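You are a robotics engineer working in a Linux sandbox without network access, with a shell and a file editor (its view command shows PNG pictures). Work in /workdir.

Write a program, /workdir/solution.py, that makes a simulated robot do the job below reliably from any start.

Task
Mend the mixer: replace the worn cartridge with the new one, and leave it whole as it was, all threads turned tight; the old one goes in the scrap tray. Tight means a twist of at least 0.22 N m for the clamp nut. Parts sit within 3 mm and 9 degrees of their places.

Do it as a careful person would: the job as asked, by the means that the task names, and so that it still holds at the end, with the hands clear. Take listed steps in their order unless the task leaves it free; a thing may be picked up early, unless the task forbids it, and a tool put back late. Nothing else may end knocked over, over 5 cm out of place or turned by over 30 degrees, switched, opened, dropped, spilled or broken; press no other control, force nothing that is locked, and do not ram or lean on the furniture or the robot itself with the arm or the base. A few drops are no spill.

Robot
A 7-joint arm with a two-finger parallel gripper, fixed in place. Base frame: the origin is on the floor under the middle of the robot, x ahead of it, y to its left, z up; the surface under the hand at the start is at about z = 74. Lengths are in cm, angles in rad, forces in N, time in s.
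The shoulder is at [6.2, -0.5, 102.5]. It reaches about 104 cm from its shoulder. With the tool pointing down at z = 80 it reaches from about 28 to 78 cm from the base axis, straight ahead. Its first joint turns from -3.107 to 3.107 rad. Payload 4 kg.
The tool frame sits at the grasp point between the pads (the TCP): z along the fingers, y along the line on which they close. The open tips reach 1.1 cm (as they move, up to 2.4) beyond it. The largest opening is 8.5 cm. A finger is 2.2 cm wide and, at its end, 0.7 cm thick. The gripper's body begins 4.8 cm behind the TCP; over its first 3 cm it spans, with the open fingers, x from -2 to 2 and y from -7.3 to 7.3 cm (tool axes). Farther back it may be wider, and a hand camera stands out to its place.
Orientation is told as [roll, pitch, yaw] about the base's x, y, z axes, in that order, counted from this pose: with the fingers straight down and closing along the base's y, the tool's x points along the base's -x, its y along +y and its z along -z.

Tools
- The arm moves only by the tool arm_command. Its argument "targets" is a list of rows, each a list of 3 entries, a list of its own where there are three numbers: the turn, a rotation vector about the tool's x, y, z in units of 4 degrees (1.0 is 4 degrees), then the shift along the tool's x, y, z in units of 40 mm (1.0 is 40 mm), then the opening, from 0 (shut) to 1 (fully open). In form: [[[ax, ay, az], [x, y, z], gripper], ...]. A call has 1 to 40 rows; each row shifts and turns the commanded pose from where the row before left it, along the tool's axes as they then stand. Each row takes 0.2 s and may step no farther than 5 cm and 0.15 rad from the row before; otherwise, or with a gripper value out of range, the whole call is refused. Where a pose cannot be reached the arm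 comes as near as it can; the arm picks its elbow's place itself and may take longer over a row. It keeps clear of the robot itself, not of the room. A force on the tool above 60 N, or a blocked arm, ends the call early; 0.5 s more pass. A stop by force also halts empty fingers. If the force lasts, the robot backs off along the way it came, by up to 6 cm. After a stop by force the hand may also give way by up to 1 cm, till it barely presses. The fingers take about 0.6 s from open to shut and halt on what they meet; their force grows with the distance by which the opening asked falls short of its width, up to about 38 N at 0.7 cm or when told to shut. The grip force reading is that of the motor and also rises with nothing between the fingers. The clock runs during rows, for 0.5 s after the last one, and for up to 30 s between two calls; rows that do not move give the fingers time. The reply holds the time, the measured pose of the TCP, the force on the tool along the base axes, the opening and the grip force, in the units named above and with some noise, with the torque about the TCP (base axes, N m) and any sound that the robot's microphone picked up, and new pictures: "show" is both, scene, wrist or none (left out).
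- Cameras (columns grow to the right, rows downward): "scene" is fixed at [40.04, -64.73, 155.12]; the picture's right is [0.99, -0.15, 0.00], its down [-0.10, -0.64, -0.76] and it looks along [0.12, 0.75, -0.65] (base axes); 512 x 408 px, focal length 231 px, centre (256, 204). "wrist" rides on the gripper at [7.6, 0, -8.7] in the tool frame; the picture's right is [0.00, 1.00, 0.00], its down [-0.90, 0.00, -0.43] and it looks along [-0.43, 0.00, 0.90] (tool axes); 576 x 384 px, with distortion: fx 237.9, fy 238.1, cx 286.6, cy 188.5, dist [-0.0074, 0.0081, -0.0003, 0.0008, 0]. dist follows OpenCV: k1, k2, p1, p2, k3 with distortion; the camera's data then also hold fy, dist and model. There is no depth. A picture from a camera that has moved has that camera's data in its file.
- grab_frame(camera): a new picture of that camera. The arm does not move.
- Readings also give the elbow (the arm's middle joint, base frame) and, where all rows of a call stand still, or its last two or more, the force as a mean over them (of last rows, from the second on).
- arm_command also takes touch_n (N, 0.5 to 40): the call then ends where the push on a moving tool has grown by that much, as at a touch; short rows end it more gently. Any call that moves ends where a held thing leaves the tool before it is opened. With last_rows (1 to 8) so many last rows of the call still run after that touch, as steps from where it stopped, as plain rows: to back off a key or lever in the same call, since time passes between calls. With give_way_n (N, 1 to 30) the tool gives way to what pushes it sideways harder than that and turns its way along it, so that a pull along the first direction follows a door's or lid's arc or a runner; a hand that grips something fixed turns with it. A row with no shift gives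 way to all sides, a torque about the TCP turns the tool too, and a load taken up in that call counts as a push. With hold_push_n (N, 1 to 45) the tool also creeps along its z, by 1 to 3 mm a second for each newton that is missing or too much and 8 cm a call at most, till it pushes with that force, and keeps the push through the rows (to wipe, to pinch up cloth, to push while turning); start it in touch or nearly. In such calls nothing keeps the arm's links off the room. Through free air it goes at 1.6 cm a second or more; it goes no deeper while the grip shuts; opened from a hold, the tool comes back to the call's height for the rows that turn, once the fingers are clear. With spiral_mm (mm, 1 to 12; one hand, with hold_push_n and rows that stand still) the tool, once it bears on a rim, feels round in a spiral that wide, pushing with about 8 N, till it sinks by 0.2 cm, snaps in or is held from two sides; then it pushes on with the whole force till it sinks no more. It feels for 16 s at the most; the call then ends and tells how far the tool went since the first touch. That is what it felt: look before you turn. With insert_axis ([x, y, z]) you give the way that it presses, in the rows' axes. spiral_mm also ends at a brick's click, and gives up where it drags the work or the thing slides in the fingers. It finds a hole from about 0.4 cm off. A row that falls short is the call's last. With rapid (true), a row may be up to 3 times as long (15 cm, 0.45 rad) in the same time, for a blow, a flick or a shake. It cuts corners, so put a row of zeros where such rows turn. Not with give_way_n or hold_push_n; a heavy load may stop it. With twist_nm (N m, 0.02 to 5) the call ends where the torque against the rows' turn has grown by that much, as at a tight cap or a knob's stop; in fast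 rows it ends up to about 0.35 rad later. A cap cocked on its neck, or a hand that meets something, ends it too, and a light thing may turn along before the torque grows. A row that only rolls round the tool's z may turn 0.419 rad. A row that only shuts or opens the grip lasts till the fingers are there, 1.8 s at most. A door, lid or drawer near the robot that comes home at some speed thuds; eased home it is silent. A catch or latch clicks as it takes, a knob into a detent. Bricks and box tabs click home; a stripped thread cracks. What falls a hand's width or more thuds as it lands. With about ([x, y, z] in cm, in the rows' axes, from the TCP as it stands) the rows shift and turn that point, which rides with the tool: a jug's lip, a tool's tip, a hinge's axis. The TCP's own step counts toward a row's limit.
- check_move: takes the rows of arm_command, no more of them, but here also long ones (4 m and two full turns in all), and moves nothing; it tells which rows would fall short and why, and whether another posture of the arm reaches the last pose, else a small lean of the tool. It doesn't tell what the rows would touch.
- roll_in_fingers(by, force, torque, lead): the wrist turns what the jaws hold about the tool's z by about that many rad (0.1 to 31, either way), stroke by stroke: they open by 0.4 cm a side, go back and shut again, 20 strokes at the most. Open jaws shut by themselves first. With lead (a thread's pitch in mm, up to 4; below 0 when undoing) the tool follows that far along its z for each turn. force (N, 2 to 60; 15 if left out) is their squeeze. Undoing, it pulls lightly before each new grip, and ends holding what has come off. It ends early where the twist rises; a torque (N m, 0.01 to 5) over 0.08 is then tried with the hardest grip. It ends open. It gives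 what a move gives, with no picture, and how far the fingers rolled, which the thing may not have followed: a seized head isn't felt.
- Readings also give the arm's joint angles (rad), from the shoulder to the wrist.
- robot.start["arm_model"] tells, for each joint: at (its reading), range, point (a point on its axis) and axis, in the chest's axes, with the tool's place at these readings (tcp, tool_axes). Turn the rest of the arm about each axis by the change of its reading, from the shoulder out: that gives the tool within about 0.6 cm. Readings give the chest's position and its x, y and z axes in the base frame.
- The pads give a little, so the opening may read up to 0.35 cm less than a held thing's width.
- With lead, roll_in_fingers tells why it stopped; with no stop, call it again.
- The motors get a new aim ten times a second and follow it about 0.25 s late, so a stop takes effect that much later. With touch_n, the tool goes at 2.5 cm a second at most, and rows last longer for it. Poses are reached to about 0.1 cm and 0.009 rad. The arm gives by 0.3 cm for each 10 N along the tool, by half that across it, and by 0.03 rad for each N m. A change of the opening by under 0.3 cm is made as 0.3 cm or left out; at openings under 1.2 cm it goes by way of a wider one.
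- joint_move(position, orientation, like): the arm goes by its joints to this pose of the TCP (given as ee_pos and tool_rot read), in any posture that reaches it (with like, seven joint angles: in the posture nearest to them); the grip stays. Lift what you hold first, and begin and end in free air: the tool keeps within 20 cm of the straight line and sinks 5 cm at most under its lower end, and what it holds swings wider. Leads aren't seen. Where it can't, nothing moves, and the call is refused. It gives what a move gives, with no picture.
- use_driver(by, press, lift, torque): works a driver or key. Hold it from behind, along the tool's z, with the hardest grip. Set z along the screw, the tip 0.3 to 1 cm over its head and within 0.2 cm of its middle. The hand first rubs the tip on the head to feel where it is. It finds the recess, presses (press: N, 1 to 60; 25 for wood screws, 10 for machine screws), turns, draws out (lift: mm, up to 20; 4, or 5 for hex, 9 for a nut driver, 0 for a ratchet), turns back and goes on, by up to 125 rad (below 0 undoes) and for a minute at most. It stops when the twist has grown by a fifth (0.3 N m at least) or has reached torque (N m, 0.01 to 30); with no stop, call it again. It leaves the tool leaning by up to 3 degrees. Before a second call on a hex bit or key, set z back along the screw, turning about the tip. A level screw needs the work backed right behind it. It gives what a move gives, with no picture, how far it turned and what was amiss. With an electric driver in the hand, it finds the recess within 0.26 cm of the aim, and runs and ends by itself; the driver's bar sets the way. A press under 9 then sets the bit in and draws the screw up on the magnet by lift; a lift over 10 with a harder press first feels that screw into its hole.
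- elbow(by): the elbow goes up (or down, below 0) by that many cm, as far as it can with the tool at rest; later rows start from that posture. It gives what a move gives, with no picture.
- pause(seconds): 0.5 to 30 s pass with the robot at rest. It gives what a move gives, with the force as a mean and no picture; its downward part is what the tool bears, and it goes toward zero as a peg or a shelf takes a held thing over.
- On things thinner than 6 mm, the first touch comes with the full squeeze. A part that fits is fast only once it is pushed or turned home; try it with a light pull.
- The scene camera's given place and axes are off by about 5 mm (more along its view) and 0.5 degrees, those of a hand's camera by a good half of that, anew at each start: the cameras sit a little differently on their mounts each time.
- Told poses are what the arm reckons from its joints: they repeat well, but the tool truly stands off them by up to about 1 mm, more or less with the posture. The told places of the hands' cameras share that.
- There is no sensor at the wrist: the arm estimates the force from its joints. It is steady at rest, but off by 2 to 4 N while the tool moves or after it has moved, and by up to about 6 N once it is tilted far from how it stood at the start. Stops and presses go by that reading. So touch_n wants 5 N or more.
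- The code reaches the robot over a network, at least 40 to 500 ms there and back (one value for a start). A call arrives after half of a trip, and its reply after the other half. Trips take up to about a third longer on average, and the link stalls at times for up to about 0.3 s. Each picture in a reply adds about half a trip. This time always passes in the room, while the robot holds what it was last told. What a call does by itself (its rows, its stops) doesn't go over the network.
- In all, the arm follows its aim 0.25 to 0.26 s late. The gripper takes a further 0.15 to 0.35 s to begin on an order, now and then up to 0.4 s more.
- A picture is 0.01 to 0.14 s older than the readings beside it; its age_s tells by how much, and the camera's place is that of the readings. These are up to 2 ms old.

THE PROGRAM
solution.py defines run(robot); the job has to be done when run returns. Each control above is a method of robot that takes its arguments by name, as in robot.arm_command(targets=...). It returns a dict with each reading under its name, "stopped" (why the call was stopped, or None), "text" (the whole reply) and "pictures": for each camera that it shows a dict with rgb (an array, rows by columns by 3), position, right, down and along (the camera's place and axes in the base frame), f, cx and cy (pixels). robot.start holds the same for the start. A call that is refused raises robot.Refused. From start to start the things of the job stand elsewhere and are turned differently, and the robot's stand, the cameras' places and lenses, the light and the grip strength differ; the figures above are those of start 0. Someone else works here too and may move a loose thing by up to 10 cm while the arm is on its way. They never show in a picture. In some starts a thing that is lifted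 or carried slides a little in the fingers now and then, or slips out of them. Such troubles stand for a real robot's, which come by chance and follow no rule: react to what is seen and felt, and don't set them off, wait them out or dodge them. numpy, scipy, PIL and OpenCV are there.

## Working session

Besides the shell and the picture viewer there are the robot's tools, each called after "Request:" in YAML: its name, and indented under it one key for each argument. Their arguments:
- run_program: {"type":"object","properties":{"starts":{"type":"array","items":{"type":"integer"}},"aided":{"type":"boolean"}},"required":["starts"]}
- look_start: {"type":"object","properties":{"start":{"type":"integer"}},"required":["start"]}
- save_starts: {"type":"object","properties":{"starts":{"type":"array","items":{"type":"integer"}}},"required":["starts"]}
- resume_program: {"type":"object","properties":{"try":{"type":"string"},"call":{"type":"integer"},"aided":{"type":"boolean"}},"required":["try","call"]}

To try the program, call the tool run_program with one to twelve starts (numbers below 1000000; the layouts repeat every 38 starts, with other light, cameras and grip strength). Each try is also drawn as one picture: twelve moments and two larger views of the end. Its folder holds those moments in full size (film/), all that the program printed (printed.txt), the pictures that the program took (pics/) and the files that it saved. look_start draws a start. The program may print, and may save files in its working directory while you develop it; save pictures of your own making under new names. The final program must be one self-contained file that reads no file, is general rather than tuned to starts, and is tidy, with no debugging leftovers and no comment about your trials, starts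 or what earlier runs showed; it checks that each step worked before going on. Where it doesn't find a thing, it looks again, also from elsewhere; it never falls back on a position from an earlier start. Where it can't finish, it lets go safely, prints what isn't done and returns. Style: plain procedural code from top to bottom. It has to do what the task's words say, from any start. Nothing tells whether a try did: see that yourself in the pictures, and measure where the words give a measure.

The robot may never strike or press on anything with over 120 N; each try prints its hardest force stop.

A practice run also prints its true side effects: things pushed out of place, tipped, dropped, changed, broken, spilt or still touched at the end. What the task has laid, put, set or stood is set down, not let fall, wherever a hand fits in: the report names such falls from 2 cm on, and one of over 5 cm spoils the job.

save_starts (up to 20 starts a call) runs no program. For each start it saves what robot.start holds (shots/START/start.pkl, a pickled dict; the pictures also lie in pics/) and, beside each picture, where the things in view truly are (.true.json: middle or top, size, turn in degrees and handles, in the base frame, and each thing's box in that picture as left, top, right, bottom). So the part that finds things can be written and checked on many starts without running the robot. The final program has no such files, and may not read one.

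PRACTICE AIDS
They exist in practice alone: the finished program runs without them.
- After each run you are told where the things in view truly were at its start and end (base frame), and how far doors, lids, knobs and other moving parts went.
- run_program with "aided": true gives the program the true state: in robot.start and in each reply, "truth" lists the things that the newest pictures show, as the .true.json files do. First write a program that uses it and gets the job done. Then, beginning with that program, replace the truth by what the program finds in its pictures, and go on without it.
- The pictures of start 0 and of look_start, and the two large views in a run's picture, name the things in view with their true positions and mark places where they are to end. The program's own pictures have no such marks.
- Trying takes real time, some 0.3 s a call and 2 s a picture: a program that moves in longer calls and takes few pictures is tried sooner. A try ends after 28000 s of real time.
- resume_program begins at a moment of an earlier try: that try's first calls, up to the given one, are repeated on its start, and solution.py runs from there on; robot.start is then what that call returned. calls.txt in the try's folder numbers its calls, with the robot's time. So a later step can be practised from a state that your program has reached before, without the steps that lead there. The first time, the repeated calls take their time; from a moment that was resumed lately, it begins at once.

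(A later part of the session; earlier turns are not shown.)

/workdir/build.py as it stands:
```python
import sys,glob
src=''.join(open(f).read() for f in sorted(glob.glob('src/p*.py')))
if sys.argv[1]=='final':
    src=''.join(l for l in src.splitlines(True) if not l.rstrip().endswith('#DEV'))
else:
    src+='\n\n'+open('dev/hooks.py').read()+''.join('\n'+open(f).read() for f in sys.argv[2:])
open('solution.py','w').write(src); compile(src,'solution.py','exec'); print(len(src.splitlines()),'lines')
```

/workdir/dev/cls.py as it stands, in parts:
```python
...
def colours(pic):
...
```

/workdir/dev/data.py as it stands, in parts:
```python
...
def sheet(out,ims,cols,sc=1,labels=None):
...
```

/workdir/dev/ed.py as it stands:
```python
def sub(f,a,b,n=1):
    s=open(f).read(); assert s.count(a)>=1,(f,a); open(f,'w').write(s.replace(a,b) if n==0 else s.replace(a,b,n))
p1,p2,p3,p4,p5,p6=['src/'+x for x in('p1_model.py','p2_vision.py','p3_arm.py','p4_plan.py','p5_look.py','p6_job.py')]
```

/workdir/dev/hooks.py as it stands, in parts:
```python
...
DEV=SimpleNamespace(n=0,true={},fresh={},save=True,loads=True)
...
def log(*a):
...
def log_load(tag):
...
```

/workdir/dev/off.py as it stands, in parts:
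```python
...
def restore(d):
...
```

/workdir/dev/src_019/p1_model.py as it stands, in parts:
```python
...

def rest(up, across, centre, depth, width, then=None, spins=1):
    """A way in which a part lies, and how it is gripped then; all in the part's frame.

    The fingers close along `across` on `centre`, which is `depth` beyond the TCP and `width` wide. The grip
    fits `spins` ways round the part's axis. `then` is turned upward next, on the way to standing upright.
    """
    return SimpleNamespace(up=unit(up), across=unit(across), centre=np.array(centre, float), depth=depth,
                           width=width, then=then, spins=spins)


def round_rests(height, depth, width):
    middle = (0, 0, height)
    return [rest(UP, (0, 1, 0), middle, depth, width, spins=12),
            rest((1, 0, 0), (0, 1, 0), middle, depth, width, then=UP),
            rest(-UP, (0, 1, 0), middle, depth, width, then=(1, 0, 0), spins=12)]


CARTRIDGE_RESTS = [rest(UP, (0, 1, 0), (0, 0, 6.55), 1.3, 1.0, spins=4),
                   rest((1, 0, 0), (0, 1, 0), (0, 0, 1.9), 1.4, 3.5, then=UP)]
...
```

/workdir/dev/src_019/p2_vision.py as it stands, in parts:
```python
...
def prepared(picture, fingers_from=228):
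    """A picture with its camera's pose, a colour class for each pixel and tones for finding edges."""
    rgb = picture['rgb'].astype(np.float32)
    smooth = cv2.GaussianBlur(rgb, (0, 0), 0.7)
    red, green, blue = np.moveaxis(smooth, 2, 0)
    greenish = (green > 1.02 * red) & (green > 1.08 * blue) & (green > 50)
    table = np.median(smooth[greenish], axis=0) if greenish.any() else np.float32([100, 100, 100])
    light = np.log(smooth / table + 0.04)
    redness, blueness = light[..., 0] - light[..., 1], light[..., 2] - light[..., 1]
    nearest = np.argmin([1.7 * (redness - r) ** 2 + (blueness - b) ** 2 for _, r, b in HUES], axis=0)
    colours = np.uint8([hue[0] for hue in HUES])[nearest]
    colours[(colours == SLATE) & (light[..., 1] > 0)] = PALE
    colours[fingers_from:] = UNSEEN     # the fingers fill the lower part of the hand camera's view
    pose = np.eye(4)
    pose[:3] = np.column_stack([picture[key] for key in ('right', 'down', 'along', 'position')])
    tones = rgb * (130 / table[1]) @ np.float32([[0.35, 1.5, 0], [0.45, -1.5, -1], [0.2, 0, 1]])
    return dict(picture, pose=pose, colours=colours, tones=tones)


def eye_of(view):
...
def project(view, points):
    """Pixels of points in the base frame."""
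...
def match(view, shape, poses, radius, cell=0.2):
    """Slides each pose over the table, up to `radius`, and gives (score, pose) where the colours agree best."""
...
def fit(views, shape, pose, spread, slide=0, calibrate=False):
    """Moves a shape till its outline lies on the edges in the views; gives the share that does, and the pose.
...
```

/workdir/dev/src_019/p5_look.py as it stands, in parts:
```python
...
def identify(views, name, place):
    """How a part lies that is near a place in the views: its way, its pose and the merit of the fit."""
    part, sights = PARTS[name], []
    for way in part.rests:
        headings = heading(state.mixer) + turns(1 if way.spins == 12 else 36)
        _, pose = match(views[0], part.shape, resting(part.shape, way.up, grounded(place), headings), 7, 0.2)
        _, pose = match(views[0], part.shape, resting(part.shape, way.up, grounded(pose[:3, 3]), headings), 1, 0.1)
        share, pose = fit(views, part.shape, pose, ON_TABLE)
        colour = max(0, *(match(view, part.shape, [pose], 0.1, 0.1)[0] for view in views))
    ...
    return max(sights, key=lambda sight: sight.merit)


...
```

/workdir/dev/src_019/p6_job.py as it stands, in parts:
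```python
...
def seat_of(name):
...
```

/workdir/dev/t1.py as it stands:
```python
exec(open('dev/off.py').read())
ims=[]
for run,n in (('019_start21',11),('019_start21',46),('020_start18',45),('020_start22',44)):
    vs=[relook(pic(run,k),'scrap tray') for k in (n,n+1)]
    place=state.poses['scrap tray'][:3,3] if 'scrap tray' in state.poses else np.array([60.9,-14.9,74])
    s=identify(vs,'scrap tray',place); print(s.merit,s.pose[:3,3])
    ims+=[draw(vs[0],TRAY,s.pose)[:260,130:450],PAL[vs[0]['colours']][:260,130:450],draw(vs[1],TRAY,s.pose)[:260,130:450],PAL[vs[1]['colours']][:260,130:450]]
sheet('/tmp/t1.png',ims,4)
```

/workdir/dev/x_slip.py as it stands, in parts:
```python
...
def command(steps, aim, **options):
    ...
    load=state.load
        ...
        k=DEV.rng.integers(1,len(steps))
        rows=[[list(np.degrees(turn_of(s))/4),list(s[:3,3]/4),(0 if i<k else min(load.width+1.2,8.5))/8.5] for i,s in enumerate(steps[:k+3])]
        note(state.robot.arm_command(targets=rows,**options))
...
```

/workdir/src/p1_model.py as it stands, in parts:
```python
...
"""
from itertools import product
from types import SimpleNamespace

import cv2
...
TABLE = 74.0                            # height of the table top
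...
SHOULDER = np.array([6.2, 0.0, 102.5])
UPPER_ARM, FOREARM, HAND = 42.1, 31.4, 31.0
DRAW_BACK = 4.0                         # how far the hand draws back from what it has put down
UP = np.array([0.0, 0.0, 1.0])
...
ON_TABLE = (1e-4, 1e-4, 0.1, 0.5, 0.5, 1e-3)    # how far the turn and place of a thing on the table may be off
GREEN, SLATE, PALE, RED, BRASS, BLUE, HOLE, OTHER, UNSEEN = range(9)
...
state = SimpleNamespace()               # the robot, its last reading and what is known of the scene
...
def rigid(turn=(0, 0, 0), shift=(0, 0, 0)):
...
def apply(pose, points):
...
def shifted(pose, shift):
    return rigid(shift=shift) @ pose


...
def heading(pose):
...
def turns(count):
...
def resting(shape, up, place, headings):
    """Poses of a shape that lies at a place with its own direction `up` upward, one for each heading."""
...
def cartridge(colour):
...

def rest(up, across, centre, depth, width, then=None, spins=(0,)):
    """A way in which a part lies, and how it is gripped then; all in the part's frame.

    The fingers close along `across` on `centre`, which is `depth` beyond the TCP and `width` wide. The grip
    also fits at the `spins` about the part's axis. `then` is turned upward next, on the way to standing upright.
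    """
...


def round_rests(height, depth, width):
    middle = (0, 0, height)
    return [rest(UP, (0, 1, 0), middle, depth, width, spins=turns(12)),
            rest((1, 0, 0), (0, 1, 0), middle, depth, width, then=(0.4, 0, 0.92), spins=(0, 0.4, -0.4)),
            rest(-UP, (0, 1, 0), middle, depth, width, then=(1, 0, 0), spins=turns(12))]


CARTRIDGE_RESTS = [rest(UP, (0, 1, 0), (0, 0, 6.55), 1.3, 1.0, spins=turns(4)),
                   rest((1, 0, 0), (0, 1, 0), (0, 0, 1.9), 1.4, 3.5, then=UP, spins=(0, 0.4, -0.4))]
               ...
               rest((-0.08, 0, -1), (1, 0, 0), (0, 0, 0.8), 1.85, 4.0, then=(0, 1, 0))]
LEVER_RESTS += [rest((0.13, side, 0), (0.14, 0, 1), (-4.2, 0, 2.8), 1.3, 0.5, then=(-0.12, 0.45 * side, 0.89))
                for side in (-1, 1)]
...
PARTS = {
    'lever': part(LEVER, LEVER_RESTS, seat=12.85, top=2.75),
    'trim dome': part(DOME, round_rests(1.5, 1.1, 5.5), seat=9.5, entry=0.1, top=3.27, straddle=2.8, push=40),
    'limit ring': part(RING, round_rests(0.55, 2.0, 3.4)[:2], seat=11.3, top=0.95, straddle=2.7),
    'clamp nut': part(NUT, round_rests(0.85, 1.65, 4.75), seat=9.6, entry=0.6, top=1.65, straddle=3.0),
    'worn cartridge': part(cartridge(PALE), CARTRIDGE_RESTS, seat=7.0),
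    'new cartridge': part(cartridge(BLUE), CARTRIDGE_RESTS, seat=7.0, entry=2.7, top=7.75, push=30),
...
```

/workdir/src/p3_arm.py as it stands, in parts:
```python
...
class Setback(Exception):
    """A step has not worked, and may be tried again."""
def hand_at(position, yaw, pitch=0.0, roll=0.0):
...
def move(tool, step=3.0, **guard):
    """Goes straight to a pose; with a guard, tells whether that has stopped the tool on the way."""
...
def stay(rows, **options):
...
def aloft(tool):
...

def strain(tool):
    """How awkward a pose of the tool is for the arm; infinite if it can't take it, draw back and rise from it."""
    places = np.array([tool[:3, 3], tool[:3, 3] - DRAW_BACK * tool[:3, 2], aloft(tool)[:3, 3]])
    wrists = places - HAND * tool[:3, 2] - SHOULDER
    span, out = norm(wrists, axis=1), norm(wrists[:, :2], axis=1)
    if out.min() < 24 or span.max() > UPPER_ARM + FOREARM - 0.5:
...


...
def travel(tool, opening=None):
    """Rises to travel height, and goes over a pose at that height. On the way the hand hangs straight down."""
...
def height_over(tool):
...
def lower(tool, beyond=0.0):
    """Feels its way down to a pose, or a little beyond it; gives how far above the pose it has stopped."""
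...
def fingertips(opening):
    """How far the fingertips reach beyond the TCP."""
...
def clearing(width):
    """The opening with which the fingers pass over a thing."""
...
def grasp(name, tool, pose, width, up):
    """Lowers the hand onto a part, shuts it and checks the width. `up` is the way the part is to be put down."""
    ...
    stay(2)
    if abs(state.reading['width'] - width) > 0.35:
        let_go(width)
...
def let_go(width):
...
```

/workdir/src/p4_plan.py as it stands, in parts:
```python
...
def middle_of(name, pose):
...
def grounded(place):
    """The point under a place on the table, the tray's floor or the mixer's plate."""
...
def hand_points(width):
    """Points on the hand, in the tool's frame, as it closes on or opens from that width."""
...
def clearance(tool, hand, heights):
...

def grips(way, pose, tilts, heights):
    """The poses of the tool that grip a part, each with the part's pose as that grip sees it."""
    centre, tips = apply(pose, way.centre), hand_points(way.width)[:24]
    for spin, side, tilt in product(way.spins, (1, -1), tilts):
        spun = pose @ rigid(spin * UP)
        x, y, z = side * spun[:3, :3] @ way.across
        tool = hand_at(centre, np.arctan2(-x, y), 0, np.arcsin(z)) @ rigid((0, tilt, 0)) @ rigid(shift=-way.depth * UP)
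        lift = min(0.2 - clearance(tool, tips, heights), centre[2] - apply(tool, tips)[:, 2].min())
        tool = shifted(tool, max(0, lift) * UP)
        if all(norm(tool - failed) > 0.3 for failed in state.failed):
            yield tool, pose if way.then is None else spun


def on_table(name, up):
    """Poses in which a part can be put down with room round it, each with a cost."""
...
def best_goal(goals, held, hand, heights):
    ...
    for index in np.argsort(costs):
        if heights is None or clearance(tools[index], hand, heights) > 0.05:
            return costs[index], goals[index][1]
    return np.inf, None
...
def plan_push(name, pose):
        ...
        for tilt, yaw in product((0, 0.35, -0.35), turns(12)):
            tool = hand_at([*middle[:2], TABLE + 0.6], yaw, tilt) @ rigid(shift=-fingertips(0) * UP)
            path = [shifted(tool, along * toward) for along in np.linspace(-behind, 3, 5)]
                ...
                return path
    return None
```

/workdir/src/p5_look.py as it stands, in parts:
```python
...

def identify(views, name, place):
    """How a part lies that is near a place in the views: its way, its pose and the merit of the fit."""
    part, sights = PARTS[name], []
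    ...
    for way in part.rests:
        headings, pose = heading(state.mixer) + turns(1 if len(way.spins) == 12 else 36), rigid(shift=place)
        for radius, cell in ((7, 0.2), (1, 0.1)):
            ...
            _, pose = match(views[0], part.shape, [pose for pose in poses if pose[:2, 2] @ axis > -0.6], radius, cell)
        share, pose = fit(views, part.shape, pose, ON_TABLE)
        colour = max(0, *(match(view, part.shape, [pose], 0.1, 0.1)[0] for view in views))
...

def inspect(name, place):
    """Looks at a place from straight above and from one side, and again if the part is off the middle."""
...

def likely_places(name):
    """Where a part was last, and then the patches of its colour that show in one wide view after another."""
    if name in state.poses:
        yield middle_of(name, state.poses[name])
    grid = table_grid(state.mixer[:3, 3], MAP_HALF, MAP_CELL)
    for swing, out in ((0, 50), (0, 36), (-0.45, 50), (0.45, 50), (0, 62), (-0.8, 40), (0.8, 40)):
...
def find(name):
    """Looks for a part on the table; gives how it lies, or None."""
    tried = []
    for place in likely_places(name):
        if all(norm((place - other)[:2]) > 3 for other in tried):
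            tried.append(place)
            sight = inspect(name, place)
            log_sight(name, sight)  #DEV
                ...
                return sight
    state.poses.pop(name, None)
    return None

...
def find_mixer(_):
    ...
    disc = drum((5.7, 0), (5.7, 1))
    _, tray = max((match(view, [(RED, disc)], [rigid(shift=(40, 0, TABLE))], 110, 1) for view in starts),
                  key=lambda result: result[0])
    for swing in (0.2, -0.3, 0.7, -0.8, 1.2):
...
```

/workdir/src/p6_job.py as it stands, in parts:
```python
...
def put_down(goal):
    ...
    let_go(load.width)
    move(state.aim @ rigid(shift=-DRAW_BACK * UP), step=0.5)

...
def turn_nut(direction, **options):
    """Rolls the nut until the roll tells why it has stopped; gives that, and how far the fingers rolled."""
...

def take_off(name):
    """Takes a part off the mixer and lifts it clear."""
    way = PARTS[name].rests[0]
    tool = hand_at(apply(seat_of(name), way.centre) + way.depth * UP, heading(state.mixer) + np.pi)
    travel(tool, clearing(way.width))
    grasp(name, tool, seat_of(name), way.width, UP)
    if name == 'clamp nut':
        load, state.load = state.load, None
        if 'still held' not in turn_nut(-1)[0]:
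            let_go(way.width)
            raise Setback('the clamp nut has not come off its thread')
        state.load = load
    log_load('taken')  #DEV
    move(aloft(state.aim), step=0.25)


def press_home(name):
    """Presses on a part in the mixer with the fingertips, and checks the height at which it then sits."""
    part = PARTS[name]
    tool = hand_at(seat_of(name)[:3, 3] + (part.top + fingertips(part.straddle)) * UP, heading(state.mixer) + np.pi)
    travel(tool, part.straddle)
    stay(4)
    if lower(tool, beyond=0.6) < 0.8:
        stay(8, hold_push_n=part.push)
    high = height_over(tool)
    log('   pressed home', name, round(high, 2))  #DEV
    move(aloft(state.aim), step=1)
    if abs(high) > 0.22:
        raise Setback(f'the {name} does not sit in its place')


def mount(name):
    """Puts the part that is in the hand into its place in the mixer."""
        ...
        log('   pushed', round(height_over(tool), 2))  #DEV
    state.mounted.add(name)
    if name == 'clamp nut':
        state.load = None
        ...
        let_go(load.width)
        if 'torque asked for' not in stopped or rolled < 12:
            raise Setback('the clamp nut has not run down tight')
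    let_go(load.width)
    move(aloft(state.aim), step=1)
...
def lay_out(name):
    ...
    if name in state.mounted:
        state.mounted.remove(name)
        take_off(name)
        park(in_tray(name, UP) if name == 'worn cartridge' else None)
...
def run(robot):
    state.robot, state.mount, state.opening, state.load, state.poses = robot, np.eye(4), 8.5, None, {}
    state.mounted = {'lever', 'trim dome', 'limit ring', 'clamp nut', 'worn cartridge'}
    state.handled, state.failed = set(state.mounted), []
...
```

View /tmp/t1.png

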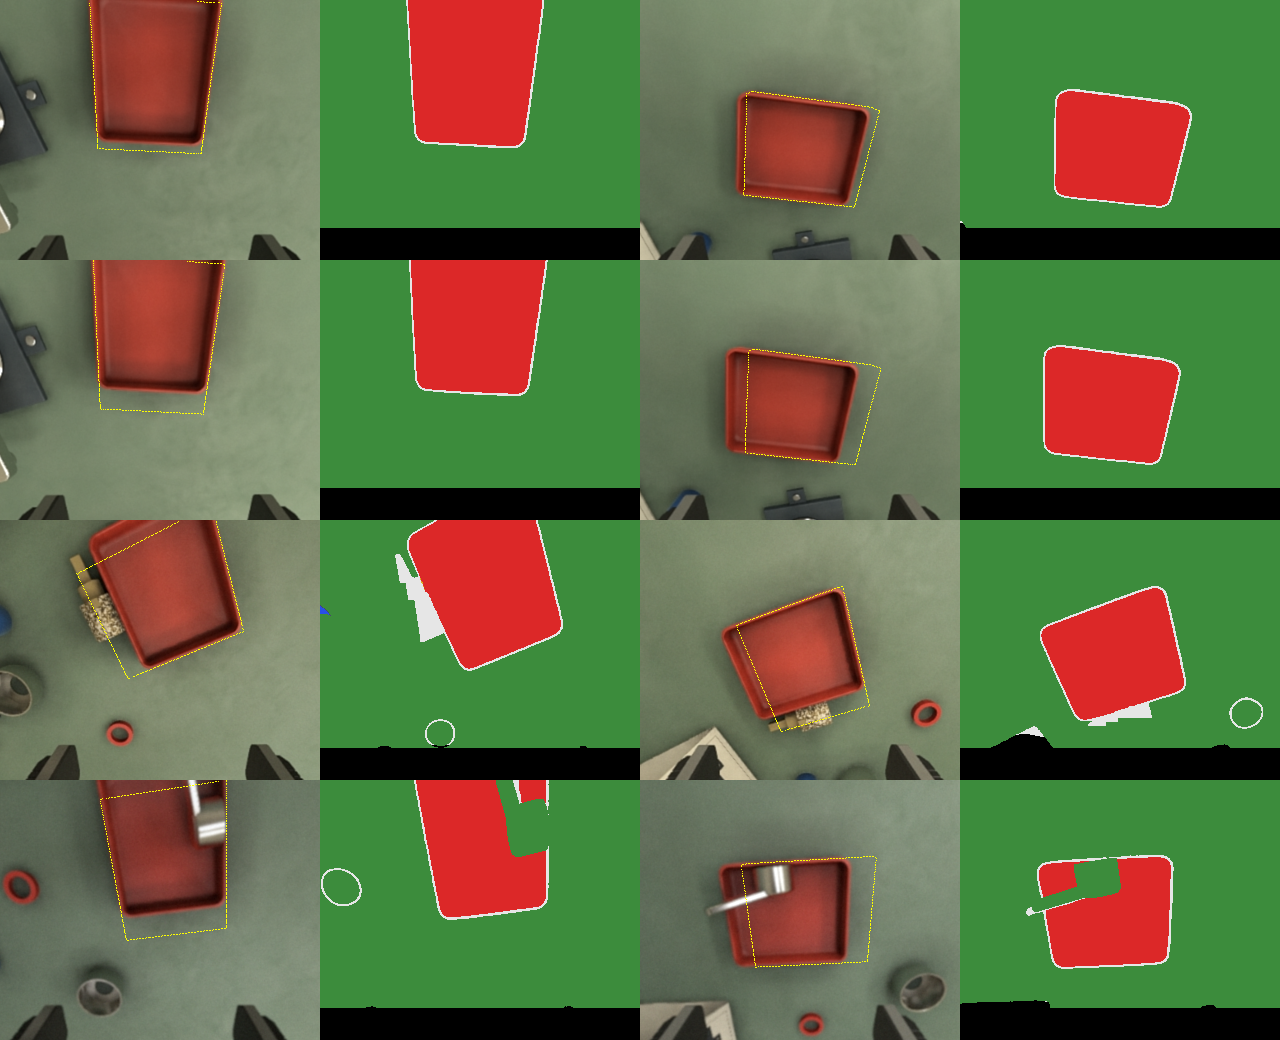

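```bash
cd /workdir && cat > dev/t2.py <<'E'
exec(open('dev/off.py').read())
ims=[];lab=[]
for f in sorted(glob.glob('runs/020_start8/*pick_up*.pkl')+glob.glob('runs/020_start8/*inspect*.pkl')):
    d=dload(f); t=d['T'].get('limit ring')
    if not t or t['centre'][2]>76: continue
    restore(d); v=prepared(d); p=project(v,np.array([t['centre']]))[0]; dist=norm(eye_of(v)-t['centre'])
    if norm(p-[287,130])<110 and p[1]>40:
        h=int(3*238/dist); x,y=int(p[0]),int(p[1])
        ims.append(cv2.resize(d['rgb'][y-h:y+h,x-h:x+h],(256,256),interpolation=cv2.INTER_CUBIC)); lab.append(f"{f.split('/')[-1][:3]} tilt {t['tilt']} yaw {t['yaw']}")
sheet('/tmp/t2.png',ims[:15],5,1,lab)
E
python dev/t2.py
```

```text
(no output)
```

View /tmp/t2.png

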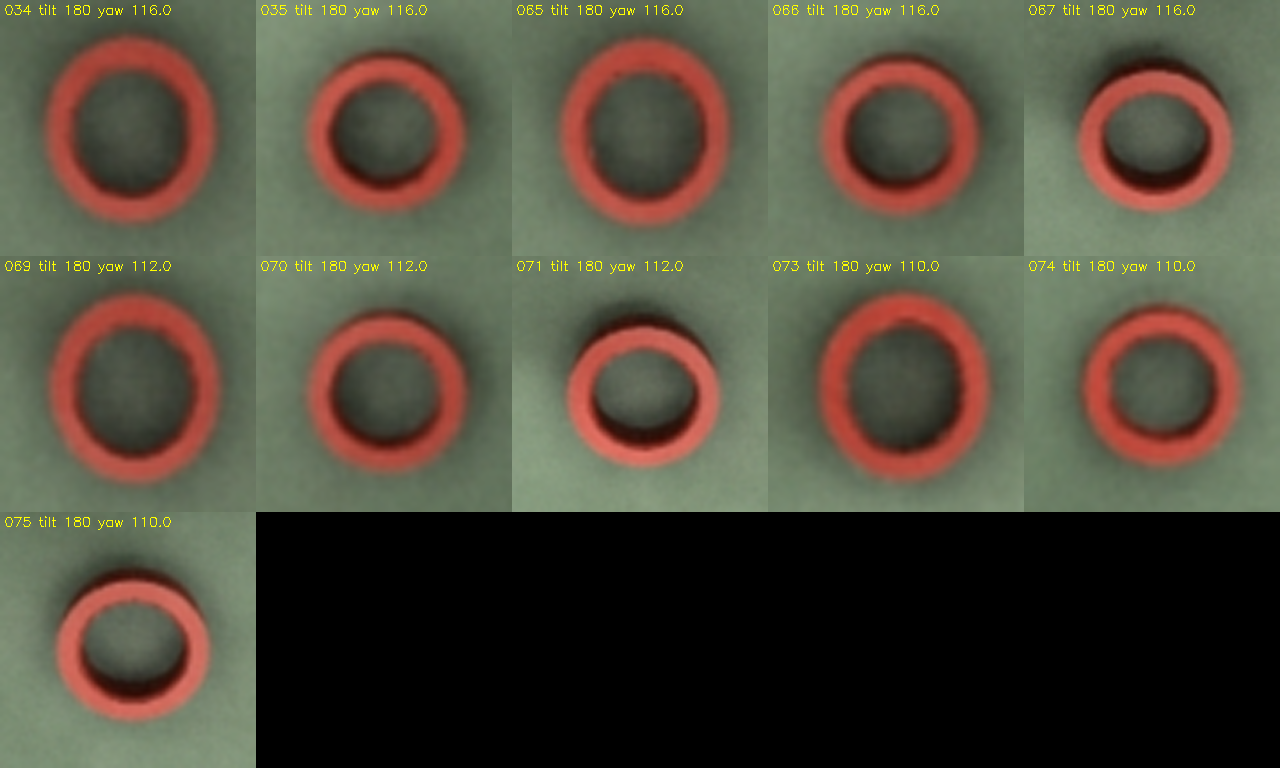

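```bash
cd /workdir && python - <<'E'
exec(open('dev/ed.py').read())
# grips: closing axis level again, lift limited by the pads' overlap
sub(p1,"then=None, spins=(0,)):","then=None, spins=1):")
sub(p1,"""The grip
    also fits at the `spins` about the part's axis.""","""The grip
    fits `spins` ways round the part's axis.""")
sub(p1,"spins=turns(12))","spins=12)",0)
sub(p1,"spins=turns(4))","spins=4)")
sub(p1,", spins=(0, 0.4, -0.4))",")",0)
sub(p1,"(-4.2, 0, 2.8), 1.3, 0.5,","(-4.2, 0, 2.8), 1.3, 0.6,")
sub(p5,"1 if len(way.spins) == 12 else 36","1 if way.spins == 12 else 36")
s=open(p4).read()
a=s.index('def grips('); b=s.index('def on_table(')
s=s[:a]+'''def grips(way, pose, tilts, heights):
    """The poses of the tool that grip a part, each with the part's pose as that grip sees it."""
    centre, tips = apply(pose, way.centre), hand_points(way.width)[:24]
    for spin, flip, tilt in product(turns(way.spins), (0, np.pi), tilts):
        spun = pose @ rigid(spin * UP)
        across = spun[:3, :3] @ way.across
        tool = hand_at(centre, np.arctan2(-across[0], across[1]) + flip, tilt) @ rigid(shift=-way.depth * UP)
        tool = shifted(tool, max(0, 0.2 - clearance(tool, tips, heights)) * UP)
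        deep_enough = apply(tool, tips)[:, 2].min() < centre[2] - 0.25
        if deep_enough and all(norm(tool - failed) > 0.3 for failed in state.failed):
            yield tool, pose if way.then is None else spun


'''+s[b:]
open(p4,'w').write(s)
sub(p4,"""        if heights is None or clearance(tools[index], hand, heights) > 0.05:
""","""        if heights is None or all(clearance(drawn_back(tools[index], by), hand, heights) > 0.05
                                  for by in (0, DRAW_BACK / 2, DRAW_BACK)):
""")
sub(p3,'''def strain(tool):''','''def drawn_back(tool, by=DRAW_BACK):
    return shifted(tool, -by * tool[:3, 2])


def strain(tool):''')
sub(p3,"""    places = np.array([tool[:3, 3], tool[:3, 3] - DRAW_BACK * tool[:3, 2], aloft(tool)[:3, 3]])
    wrists = places - HAND * tool[:3, 2] - SHOULDER
""","""    wrists = np.array([tool, drawn_back(tool), aloft(tool)])[:, :3, 3] - HAND * tool[:3, 2] - SHOULDER
""")
sub(p1,"""    return rigid(shift=shift) @ pose
""","""    pose = pose.copy()
    pose[:3, 3] += shift
    return pose
""")
sub(p4,"hand_at(centre, np.arctan2(-across[0], across[1]) + flip, tilt) @ rigid(shift=-way.depth * UP)","drawn_back(hand_at(centre, np.arctan2(-across[0], across[1]) + flip, tilt), way.depth)")
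sub(p4,"hand_at([*middle[:2], TABLE + 0.6], yaw, tilt) @ rigid(shift=-fingertips(0) * UP)","drawn_back(hand_at([*middle[:2], TABLE + 0.6], yaw, tilt), fingertips(0))")
sub(p6,"move(state.aim @ rigid(shift=-DRAW_BACK * UP), step=0.5)","move(drawn_back(state.aim), step=0.5, touch_n=12)")
sub(p3,"if abs(state.reading['width'] - width) > 0.35:","if not -0.3 < state.reading['width'] - width < 0.17:")
# pictures
sub(p2,"    colours[fingers_from:] = UNSEEN ","    colours[(colours == PALE) & (cv2.dilate(np.uint8(colours == RED), np.ones((5, 5))) > 0)] = GREEN    # blurred edges\n    colours[fingers_from:] = UNSEEN ")
s=open(p5).read()
a=s.index('def identify('); b=s.index("        share, pose = fit(views, part.shape, pose, ON_TABLE)")
s=s[:a]+'''def identify(views, name, place, axis):
    """How a part lies that is near a place in the views: its way, its pose and the merit of the fit.

    A part that was laid on its side with its axis along `axis` is taken not to have swapped ends.
    """
    part, sights = PARTS[name], []
    for way in part.rests:
        headings, pose = heading(state.mixer) + turns(1 if way.spins == 12 else 36), rigid(shift=place)
        for radius, cell in ((7, 0.25), (1, 0.1)):
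            poses = [pose for pose in resting(part.shape, way.up, grounded(pose[:3, 3]), headings)
                     if pose[:2, 2] @ axis > -0.6]
            _, pose = max((match(view, part.shape, poses, radius, cell) for view in views), key=itemgetter(0))
'''+s[b:]
open(p5,'w').write(s)
sub(p1,"from itertools import product\n","from itertools import product\nfrom operator import itemgetter\n")
sub(p5,"""for view in starts),
                  key=lambda result: result[0])""","""for view in starts),
                  key=itemgetter(0))""")
sub(p5,"def inspect(name, place):","def inspect(name, place, axis):")
sub(p5,"identify(views, name, place)\n","identify(views, name, place, axis)\n")
sub(p5,"def likely_places(name):","def likely_places(name, last):")
sub(p5,"""    if name in state.poses:
        yield middle_of(name, state.poses[name])
""","""    if last is not None:
        yield middle_of(name, last)
""")
sub(p5,"""    tried = []
    for place in likely_places(name):""","""    last, tried = state.poses.pop(name, None), []
    for place in likely_places(name, last):""")
sub(p5,"sight = inspect(name, place)","sight = inspect(name, place, np.zeros(2) if last is None else last[:2, 2])")
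sub(p5,"""    state.poses.pop(name, None)
    return None""","    return None")
# feeling for a part on the mixer
s=open(p6).read()
a=s.index('def take_off('); b=s.index('def mount(')
s=s[:a]+'''def take_off(name):
    """Takes a part off the mixer and lifts it clear."""
    way, pose = PARTS[name].rests[0], shifted(seat_of(name), state.mounted.pop(name) * UP)
    tool = hand_at(apply(pose, way.centre) + way.depth * UP, heading(state.mixer) + np.pi)
    travel(tool, clearing(way.width))
    grasp(name, tool, pose, way.width, UP)
    if name == 'clamp nut':
        load, state.load = state.load, None
        if 'still held' not in turn_nut(-1)[0]:
            let_go(way.width)
            raise Setback('the clamp nut has not come off its thread')
        state.load = load
    log_load('taken')  #DEV
    move(aloft(state.aim), step=0.25)


def feel_top(name, push=0):
    """Feels for a part on the mixer with the fingertips, and presses it if asked; notes how high it sits."""
    part = PARTS[name]
    tool = hand_at(seat_of(name)[:3, 3] + (part.top + fingertips(part.straddle)) * UP, heading(state.mixer) + np.pi)
    travel(tool, part.straddle)
    stay(4)
    if lower(tool, beyond=0.6) < 0.8 and push:
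        stay(8, hold_push_n=push)
    high = height_over(tool)
    log('   felt top', name, push, round(high, 2))  #DEV
    if high > -0.25:
        state.mounted[name] = high if high > 0.25 else 0
    move(aloft(state.aim), step=1)


'''+s[b:]
s=s.replace("""    state.mounted.add(name)
    if name == 'clamp nut':""","""    if name == 'clamp nut':""")
s=s.replace("""    press_home(name)
""","""    feel_top(name, part.push)
    if state.mounted.get(name) != 0:
        raise Setback(f'the {name} does not sit in its place')
""")
s=s.replace("""        state.mounted.remove(name)
        take_off(name)""","""        take_off(name)""")
s=s.replace("            state.mounted.add(name)\n","            feel_top(name)\n")
s=s.replace("""        if 'torque asked for' not in stopped or rolled < 12:
""","""        if 'torque asked for' not in stopped or rolled < 12:
            feel_top(name)
""")
s=s.replace("state.mounted = {'lever', 'trim dome', 'limit ring', 'clamp nut', 'worn cartridge'}","state.mounted = dict.fromkeys(['lever', 'trim dome', 'limit ring', 'clamp nut', 'worn cartridge'], 0)")
open(p6,'w').write(s)
sub(p1,"part(cartridge(PALE), CARTRIDGE_RESTS, seat=7.0),","part(cartridge(PALE), CARTRIDGE_RESTS, seat=7.0, top=7.75),")
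s=open('dev/x_slip.py').read()
s=s.replace("steps[:k+3])]","steps[:k+2] if aim[2,3]>state.aim[2,3]-1 else steps[:k]+[np.eye(4)]*2)]").replace("SEED=0","SEED=1")
open('dev/x_slip.py','w').write(s)
E
sed -i "s/identify(vs,'scrap tray',place)/(state.poses.pop('scrap tray',0),identify(vs,'scrap tray',place,np.zeros(2)))[1]/" dev/t1.py; python dev/t1.py; python build.py dev dev/x_slip.py; sed -n '/^def mount/,/^def make_room/p' src/p6_job.py
```

```text
0.8012167248440593 [ 60.73 -14.87  74.  ]
0.6590486431588334 [ 60.71 -14.93  74.  ]
0.5340615527173228 [ 60.31 -27.28  74.  ]
0.5322010956458857 [ 70.76 -12.39  74.  ]
1157 lines
def mount(name):
    """Puts the part that is in the hand into its place in the mixer."""
    part, load = PARTS[name], state.load
    tool = seat_of(name) @ inv(load.held)
    travel(tool)
    log_load('over seat')  #DEV
    high = lower(tool, beyond=0.6)
    log('   entry', name, round(high, 2))  #DEV
    log_load('touch')  #DEV
    if high > part.entry + 0.3:
        stay(10, hold_push_n=10, spiral_mm=4)
        log('   after spiral', round(height_over(tool), 2))  #DEV
    if height_over(tool) > part.entry + 0.3:
        raise Setback(f'the {name} does not go in')
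    if name == 'new cartridge':
        stay(15, hold_push_n=35)
        log('   pushed', round(height_over(tool), 2))  #DEV
    if name == 'clamp nut':
        state.load = None
        stopped, rolled = turn_nut(1, torque=NUT_TORQUE)
        let_go(load.width)
        if 'torque asked for' not in stopped or rolled < 12:
            feel_top(name)
            raise Setback('the clamp nut has not run down tight')
    let_go(load.width)
    move(aloft(state.aim), step=1)
    feel_top(name, part.push)
    if state.mounted.get(name) != 0:
        raise Setback(f'the {name} does not sit in its place')


# ---------------------------------------------------------------- the job
# Each step gives True when it is done, and may be called again after it has done a part of its work.

def lay_out(name):
    """Has a part lying on the table or in the tray, off the mixer if it is there; gives how it lies."""
    if name in state.mounted:
        take_off(name)
        park(in_tray(name, UP) if name == 'worn cartridge' else None)
    sight = find(name)
    if not sight:
        if name in state.handled:
            feel_top(name)
        raise Setback(f'the {name} is not in sight')
    return sight


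def make_room(name, sight):
```

Request:
run_program:
  starts: [9,17,18,19,23,24,26,27,28,29,30,31]
  aided: true

```text
start 9: the program ran to its end; ended at 836 s after 294 calls; force stops 0; side effects: none; picture: runs/021_start9/film.png
truly, at the start (base frame, cm): new cartridge middle [67.9, -10.4, 77.9], turned 145.0 degrees; mixer lever middle [59.7, 4.0, 88.6], turned -90.0 degrees; trim dome middle [62.5, 4.0, 85.2], turned -90.0 degrees; scrap tray top [60.5, -26.0, 74.4], turned -90.0 degrees
truly, at the end (base frame, cm): mixer lever middle [59.8, 4.0, 88.6], turned -90.0 degrees; trim dome middle [62.5, 4.0, 85.2], turned -90.0 degrees; worn cartridge middle [60.5, -26.0, 78.3], turned -120.0 degrees; scrap tray top [60.5, -26.0, 74.4], turned -90.0 degrees; scrap tray middle [60.5, -26.0, 75.5], turned -90.0 degrees
Setback: the limit ring was let go (test).
Setback: the clamp nut was let go (test).
Setback: the clamp nut was let go (test).
The mixer is mended.

start 17: the program ran to its end; ended at 1005 s after 377 calls; force stops 0; side effects: none; picture: runs/021_start17/film.png
truly, at the start (base frame, cm): new cartridge middle [68.6, -16.2, 77.9], turned -70.0 degrees; mixer lever middle [64.7, 4.0, 88.6], turned -90.0 degrees; trim dome middle [67.5, 4.0, 85.2], turned -90.0 degrees; scrap tray top [65.5, -26.0, 74.4], turned -90.0 degrees
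truly, at the end (base frame, cm): mixer lever middle [64.8, 4.0, 88.6], turned -90.0 degrees; trim dome middle [67.5, 4.0, 85.2], turned -90.0 degrees; worn cartridge middle [65.4, -25.9, 78.3], turned -120.0 degrees; scrap tray top [65.5, -26.0, 74.4], turned -90.0 degrees
Setback: the clamp nut was let go (test).
Setback: the clamp nut was let go (test).
Setback: the lever was let go (test).
The mixer is mended.

start 18: the program ran to its end; ended at 804 s after 284 calls; force stops 0; side effects: none; picture: runs/021_start18/film.png
truly, at the start (base frame, cm): new cartridge middle [64.5, -8.5, 77.9], turned 52.0 degrees; mixer lever middle [59.7, 4.0, 88.6], turned -90.0 degrees; trim dome middle [62.5, 4.0, 85.2], turned -90.0 degrees; scrap tray top [60.5, -26.0, 74.4], turned -90.0 degrees
truly, at the end (base frame, cm): mixer lever middle [59.8, 4.0, 88.6], turned -90.0 degrees; trim dome middle [62.5, 4.0, 85.2], turned -90.0 degrees; worn cartridge middle [60.6, -26.1, 78.3], turned -120.0 degrees; scrap tray top [60.5, -26.0, 74.4], turned -90.0 degrees; mixer leaflet middle [81.2, -0.5, 87.3], turned -84.0 degrees; scrap tray middle [60.5, -26.0, 75.5], turned -90.0 degrees
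Setback: the limit ring has slipped.
Setback: the new cartridge was let go (test).
The mixer is mended.

start 19: the program ran to its end; ended at 810 s after 292 calls; force stops 0; side effects: none; picture: runs/021_start19/film.png
truly, at the start (base frame, cm): new cartridge middle [67.1, -8.2, 77.9], turned -84.0 degrees; mixer lever middle [64.7, 4.0, 88.6], turned -90.0 degrees; trim dome middle [67.5, 4.0, 85.2], turned -90.0 degrees; scrap tray top [65.5, -26.0, 74.4], turned -90.0 degrees
truly, at the end (base frame, cm): mixer lever middle [64.8, 4.0, 88.6], turned -90.0 degrees; trim dome middle [67.5, 4.0, 85.2], turned -90.0 degrees; worn cartridge middle [65.5, -26.0, 78.3], turned -120.0 degrees; scrap tray top [65.5, -26.0, 74.4], turned -90.0 degrees
Setback: the lever was let go (test).
Setback: the limit ring was let go (test).
Setback: the limit ring is not in sight.
The mixer is mended.

start 23: the program ran to its end; ended at 791 s after 277 calls; force stops 0; side effects: none; picture: runs/021_start23/film.png
truly, at the start (base frame, cm): new cartridge middle [71.7, -1.0, 77.9], turned 87.0 degrees; mixer lever middle [69.7, 9.0, 88.6], turned -90.0 degrees; trim dome middle [72.5, 9.0, 85.2], turned -90.0 degrees; scrap tray top [61.9, -13.3, 74.4], turned -17.0 degrees
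truly, at the end (base frame, cm): mixer lever middle [69.8, 9.0, 88.6], turned -90.0 degrees; trim dome middle [72.5, 9.0, 85.2], turned -96.0 degrees; worn cartridge middle [61.8, -13.4, 78.3], turned -90.0 degrees; scrap tray top [61.9, -13.3, 74.4], turned -17.0 degrees; scrap tray middle [61.9, -13.3, 75.5], turned -17.0 degrees
Setback: the lever was let go (test).
Setback: the trim dome was let go (test).
Setback: the worn cartridge was let go (test).
Setback: the trim dome was let go (test).
The mixer is mended.

start 24: the program ran to its end; ended at 2077 s after 885 calls; force stops 0; side effects: none; picture: runs/021_start24/film.png
truly, at the start (base frame, cm): new cartridge middle [61.4, -17.2, 77.9], turned -131.0 degrees; mixer lever middle [64.7, -1.0, 88.6], turned -90.0 degrees; trim dome middle [67.5, -1.0, 85.2], turned -90.0 degrees; scrap tray top [65.5, -31.0, 74.4], turned -90.0 degrees
truly, at the end (base frame, cm): mixer lever middle [84.2, 28.3, 75.6], turned -92.0 degrees; trim dome middle [67.5, -1.0, 85.2], turned -92.0 degrees; worn cartridge middle [65.5, -30.9, 78.3], turned -120.0 degrees; scrap tray top [65.5, -31.0, 74.4], turned -90.0 degrees
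Setback: the lever has slipped.
Setback: the trim dome was let go (test).
Setback: the trim dome is not in sight.
Setback: the trim dome is no longer where it was.
Setback: the hand cannot get at the lever.
Setback: the hand cannot get at the lever.
Setback: the lever is not in sight.
Setback: the lever is not in sight.
Setback: the lever is not in sight.
Setback: the lever is not in sight.
Setback: the lever is not in sight.
Setback: the lever is not in sight.
Not done: fit the lever.

start 26: the program ran to its end; ended at 820 s after 232 calls; force stops 0; side effects: none; picture: runs/021_start26/film.png
truly, at the start (base frame, cm): new cartridge middle [63.1, 4.8, 77.9], turned -141.0 degrees; mixer lever middle [69.7, 9.0, 88.6], turned -90.0 degrees; trim dome middle [72.5, 9.0, 85.2], turned -90.0 degrees; scrap tray top [73.4, -15.8, 74.4], turned 143.0 degrees
truly, at the end (base frame, cm): new cartridge middle [63.1, 4.8, 77.9], turned -141.0 degrees; limit ring middle [54.5, -3.1, 74.5], turned -90.0 degrees; mixer lever middle [57.9, 21.1, 75.8], turned -90.0 degrees; clamp nut middle [72.5, 9.0, 85.0], turned 89.0 degrees; trim dome middle [67.0, -6.2, 75.7], turned -89.0 degrees; scrap tray top [73.4, -15.8, 74.4], turned 143.0 degrees
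Setback: the lever was let go (test).
Setback: the trim dome was let go (test).
Setback: the clamp nut has not come off its thread.
Setback: the clamp nut is not in sight.
Setback: the clamp nut has not come off its thread.
Setback: the clamp nut is not in sight.
Setback: the clamp nut has not come off its thread.
Setback: the clamp nut is not in sight.
Setback: the clamp nut has not come off its thread.
Setback: the clamp nut is not in sight.
Setback: the clamp nut has not come off its thread.
Setback: the clamp nut is not in sight.
Not done: unscrew the clamp nut, scrap the worn cartridge, fit the new cartridge, tighten the clamp nut, fit the limit ring, fit the trim dome, fit the lever.

start 27: the program ran to its end; ended at 572 s after 230 calls; force stops 0; side effects: mx worn was dropped, not set down; picture: runs/021_start27/film.png
truly, at the start (base frame, cm): new cartridge middle [60.8, 0.6, 77.9], turned 57.0 degrees; mixer lever middle [59.7, 14.0, 88.6], turned -90.0 degrees; trim dome middle [62.5, 14.0, 85.2], turned -90.0 degrees; scrap tray top [60.5, -16.0, 74.4], turned -90.0 degrees
truly, at the end (base frame, cm): new cartridge middle [59.6, 27.0, 75.8], turned 148.0 degrees; limit ring middle [71.5, -0.9, 74.5], turned -90.0 degrees; mixer lever middle [48.0, 2.1, 75.8], turned -90.0 degrees; clamp nut middle [44.5, 23.0, 74.9], turned 90.0 degrees; trim dome middle [54.8, 27.5, 75.7], turned -89.0 degrees; worn cartridge middle [56.0, -19.6, 77.1], turned -40.0 degrees; scrap tray top [60.4, -16.7, 74.4], turned -90.0 degrees
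Setback: the trim dome was let go (test).
Setback: the worn cartridge was let go (test).
Setback: the new cartridge was let go (test).
Setback: the new cartridge was let go (test).
Setback: the hand cannot get at the new cartridge.
Setback: the hand cannot get at the new cartridge.
Setback: the hand cannot get at the new cartridge.
Setback: the hand cannot get at the new cartridge.
Setback: the hand cannot get at the new cartridge.
Setback: the hand cannot get at the new cartridge.
Not done: fit the new cartridge, tighten the clamp nut, fit the limit ring, fit the trim dome, fit the lever.

start 28: the program ran to its end; ended at 911 s after 299 calls; force stops 0; side effects: none; picture: runs/021_start28/film.png
truly, at the start (base frame, cm): new cartridge middle [57.3, -5.6, 77.9], turned -6.0 degrees; mixer lever middle [64.7, 4.0, 88.6], turned -90.0 degrees; trim dome middle [67.5, 4.0, 85.2], turned -90.0 degrees; scrap tray top [65.5, -26.0, 74.4], turned -90.0 degrees
truly, at the end (base frame, cm): limit ring middle [49.5, -14.1, 74.5], turned -90.0 degrees; mixer lever middle [54.9, 13.9, 75.3], turned 57.0 degrees; clamp nut middle [67.5, 4.0, 85.0], turned -92.0 degrees; trim dome middle [64.7, 22.0, 75.7], turned -90.0 degrees; worn cartridge middle [65.6, -26.1, 78.3], turned -120.0 degrees; scrap tray top [65.5, -26.0, 74.4], turned -90.0 degrees
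Setback: the lever was let go (test).
Setback: the clamp nut was let go (test).
Setback: the clamp nut is not in sight.
Setback: the clamp nut has not come off its thread.
Setback: the clamp nut is not in sight.
Setback: the clamp nut has not come off its thread.
Setback: the clamp nut is not in sight.
Setback: the clamp nut has not come off its thread.
Setback: the clamp nut is not in sight.
Setback: the clamp nut has not come off its thread.
Setback: the clamp nut is not in sight.
Not done: tighten the clamp nut, fit the limit ring, fit the trim dome, fit the lever.

start 29: the program ran to its end; ended at 975 s after 369 calls; force stops 0; side effects: mx worn was dropped, not set down; picture: runs/021_start29/film.png
truly, at the start (base frame, cm): new cartridge middle [51.1, -9.3, 77.9], turned 87.0 degrees; mixer lever middle [64.7, -1.0, 88.6], turned -90.0 degrees; trim dome middle [67.5, -1.0, 85.2], turned -90.0 degrees; scrap tray top [56.1, -20.1, 74.4], turned 106.0 degrees
truly, at the end (base frame, cm): mixer lever middle [64.8, -1.0, 88.6], turned -90.0 degrees; trim dome middle [67.5, -1.0, 85.2], turned -90.0 degrees; worn cartridge middle [52.4, -24.0, 77.0], turned -3.0 degrees; scrap tray top [56.1, -20.7, 74.4], turned 107.0 degrees; scrap tray middle [56.1, -20.7, 75.5], turned 107.0 degrees
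Setback: the worn cartridge was let go (test).
Setback: the trim dome was let go (test).
Setback: the lever was let go (test).
Setback: the lever was let go (test).
Setback: the lever is not in sight.
The mixer is mended.

start 30: the program ran to its end; ended at 454 s after 232 calls; force stops 0; side effects: none; picture: runs/021_start30/film.png
truly, at the start (base frame, cm): new cartridge middle [41.4, -13.4, 77.9], turned -29.0 degrees; mixer lever middle [59.7, 4.0, 88.6], turned -90.0 degrees; trim dome middle [62.5, 4.0, 85.2], turned -90.0 degrees; scrap tray top [67.7, -16.1, 74.4], turned -178.0 degrees
truly, at the end (base frame, cm): new cartridge middle [41.4, -13.4, 77.9], turned -29.0 degrees; mixer lever middle [53.8, 19.0, 75.8], turned -90.0 degrees; trim dome middle [62.5, 4.0, 85.3], turned -89.0 degrees; worn cartridge middle [62.6, 4.0, 84.9], turned -90.0 degrees; scrap tray top [67.7, -16.1, 74.4], turned -178.0 degrees; scrap tray middle [67.7, -16.1, 75.5], turned -178.0 degrees
Setback: the trim dome was let go (test).
Setback: the fingers have missed the limit ring.
Setback: the limit ring is not in sight.
Setback: the fingers have missed the limit ring.
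Setback: the limit ring is not in sight.
Setback: the fingers have missed the limit ring.
Setback: the limit ring is not in sight.
Setback: the fingers have missed the limit ring.
Setback: the limit ring is not in sight.
Setback: the fingers have missed the limit ring.
Setback: the limit ring is not in sight.
Not done: take off the limit ring, unscrew the clamp nut, scrap the worn cartridge, fit the new cartridge, tighten the clamp nut, fit the limit ring, fit the trim dome, fit the lever.

start 31: the program ran to its end; ended at 723 s after 248 calls; force stops 0; side effects: none; picture: runs/021_start31/film.png
truly, at the start (base frame, cm): new cartridge middle [48.2, 6.7, 77.9], turned -16.0 degrees; mixer lever middle [59.7, 14.0, 88.6], turned -90.0 degrees; trim dome middle [62.5, 14.0, 85.2], turned -90.0 degrees; scrap tray top [60.5, -16.0, 74.4], turned -90.0 degrees
truly, at the end (base frame, cm): mixer lever middle [59.8, 14.1, 88.6], turned -90.0 degrees; trim dome middle [62.5, 14.0, 85.2], turned -89.0 degrees; worn cartridge middle [60.6, -15.9, 78.3], turned -120.0 degrees; scrap tray top [60.5, -16.0, 74.4], turned -90.0 degrees; scrap tray middle [60.5, -16.0, 75.5], turned -90.0 degrees
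Setback: the trim dome was let go (test).
The mixer is mended.
```

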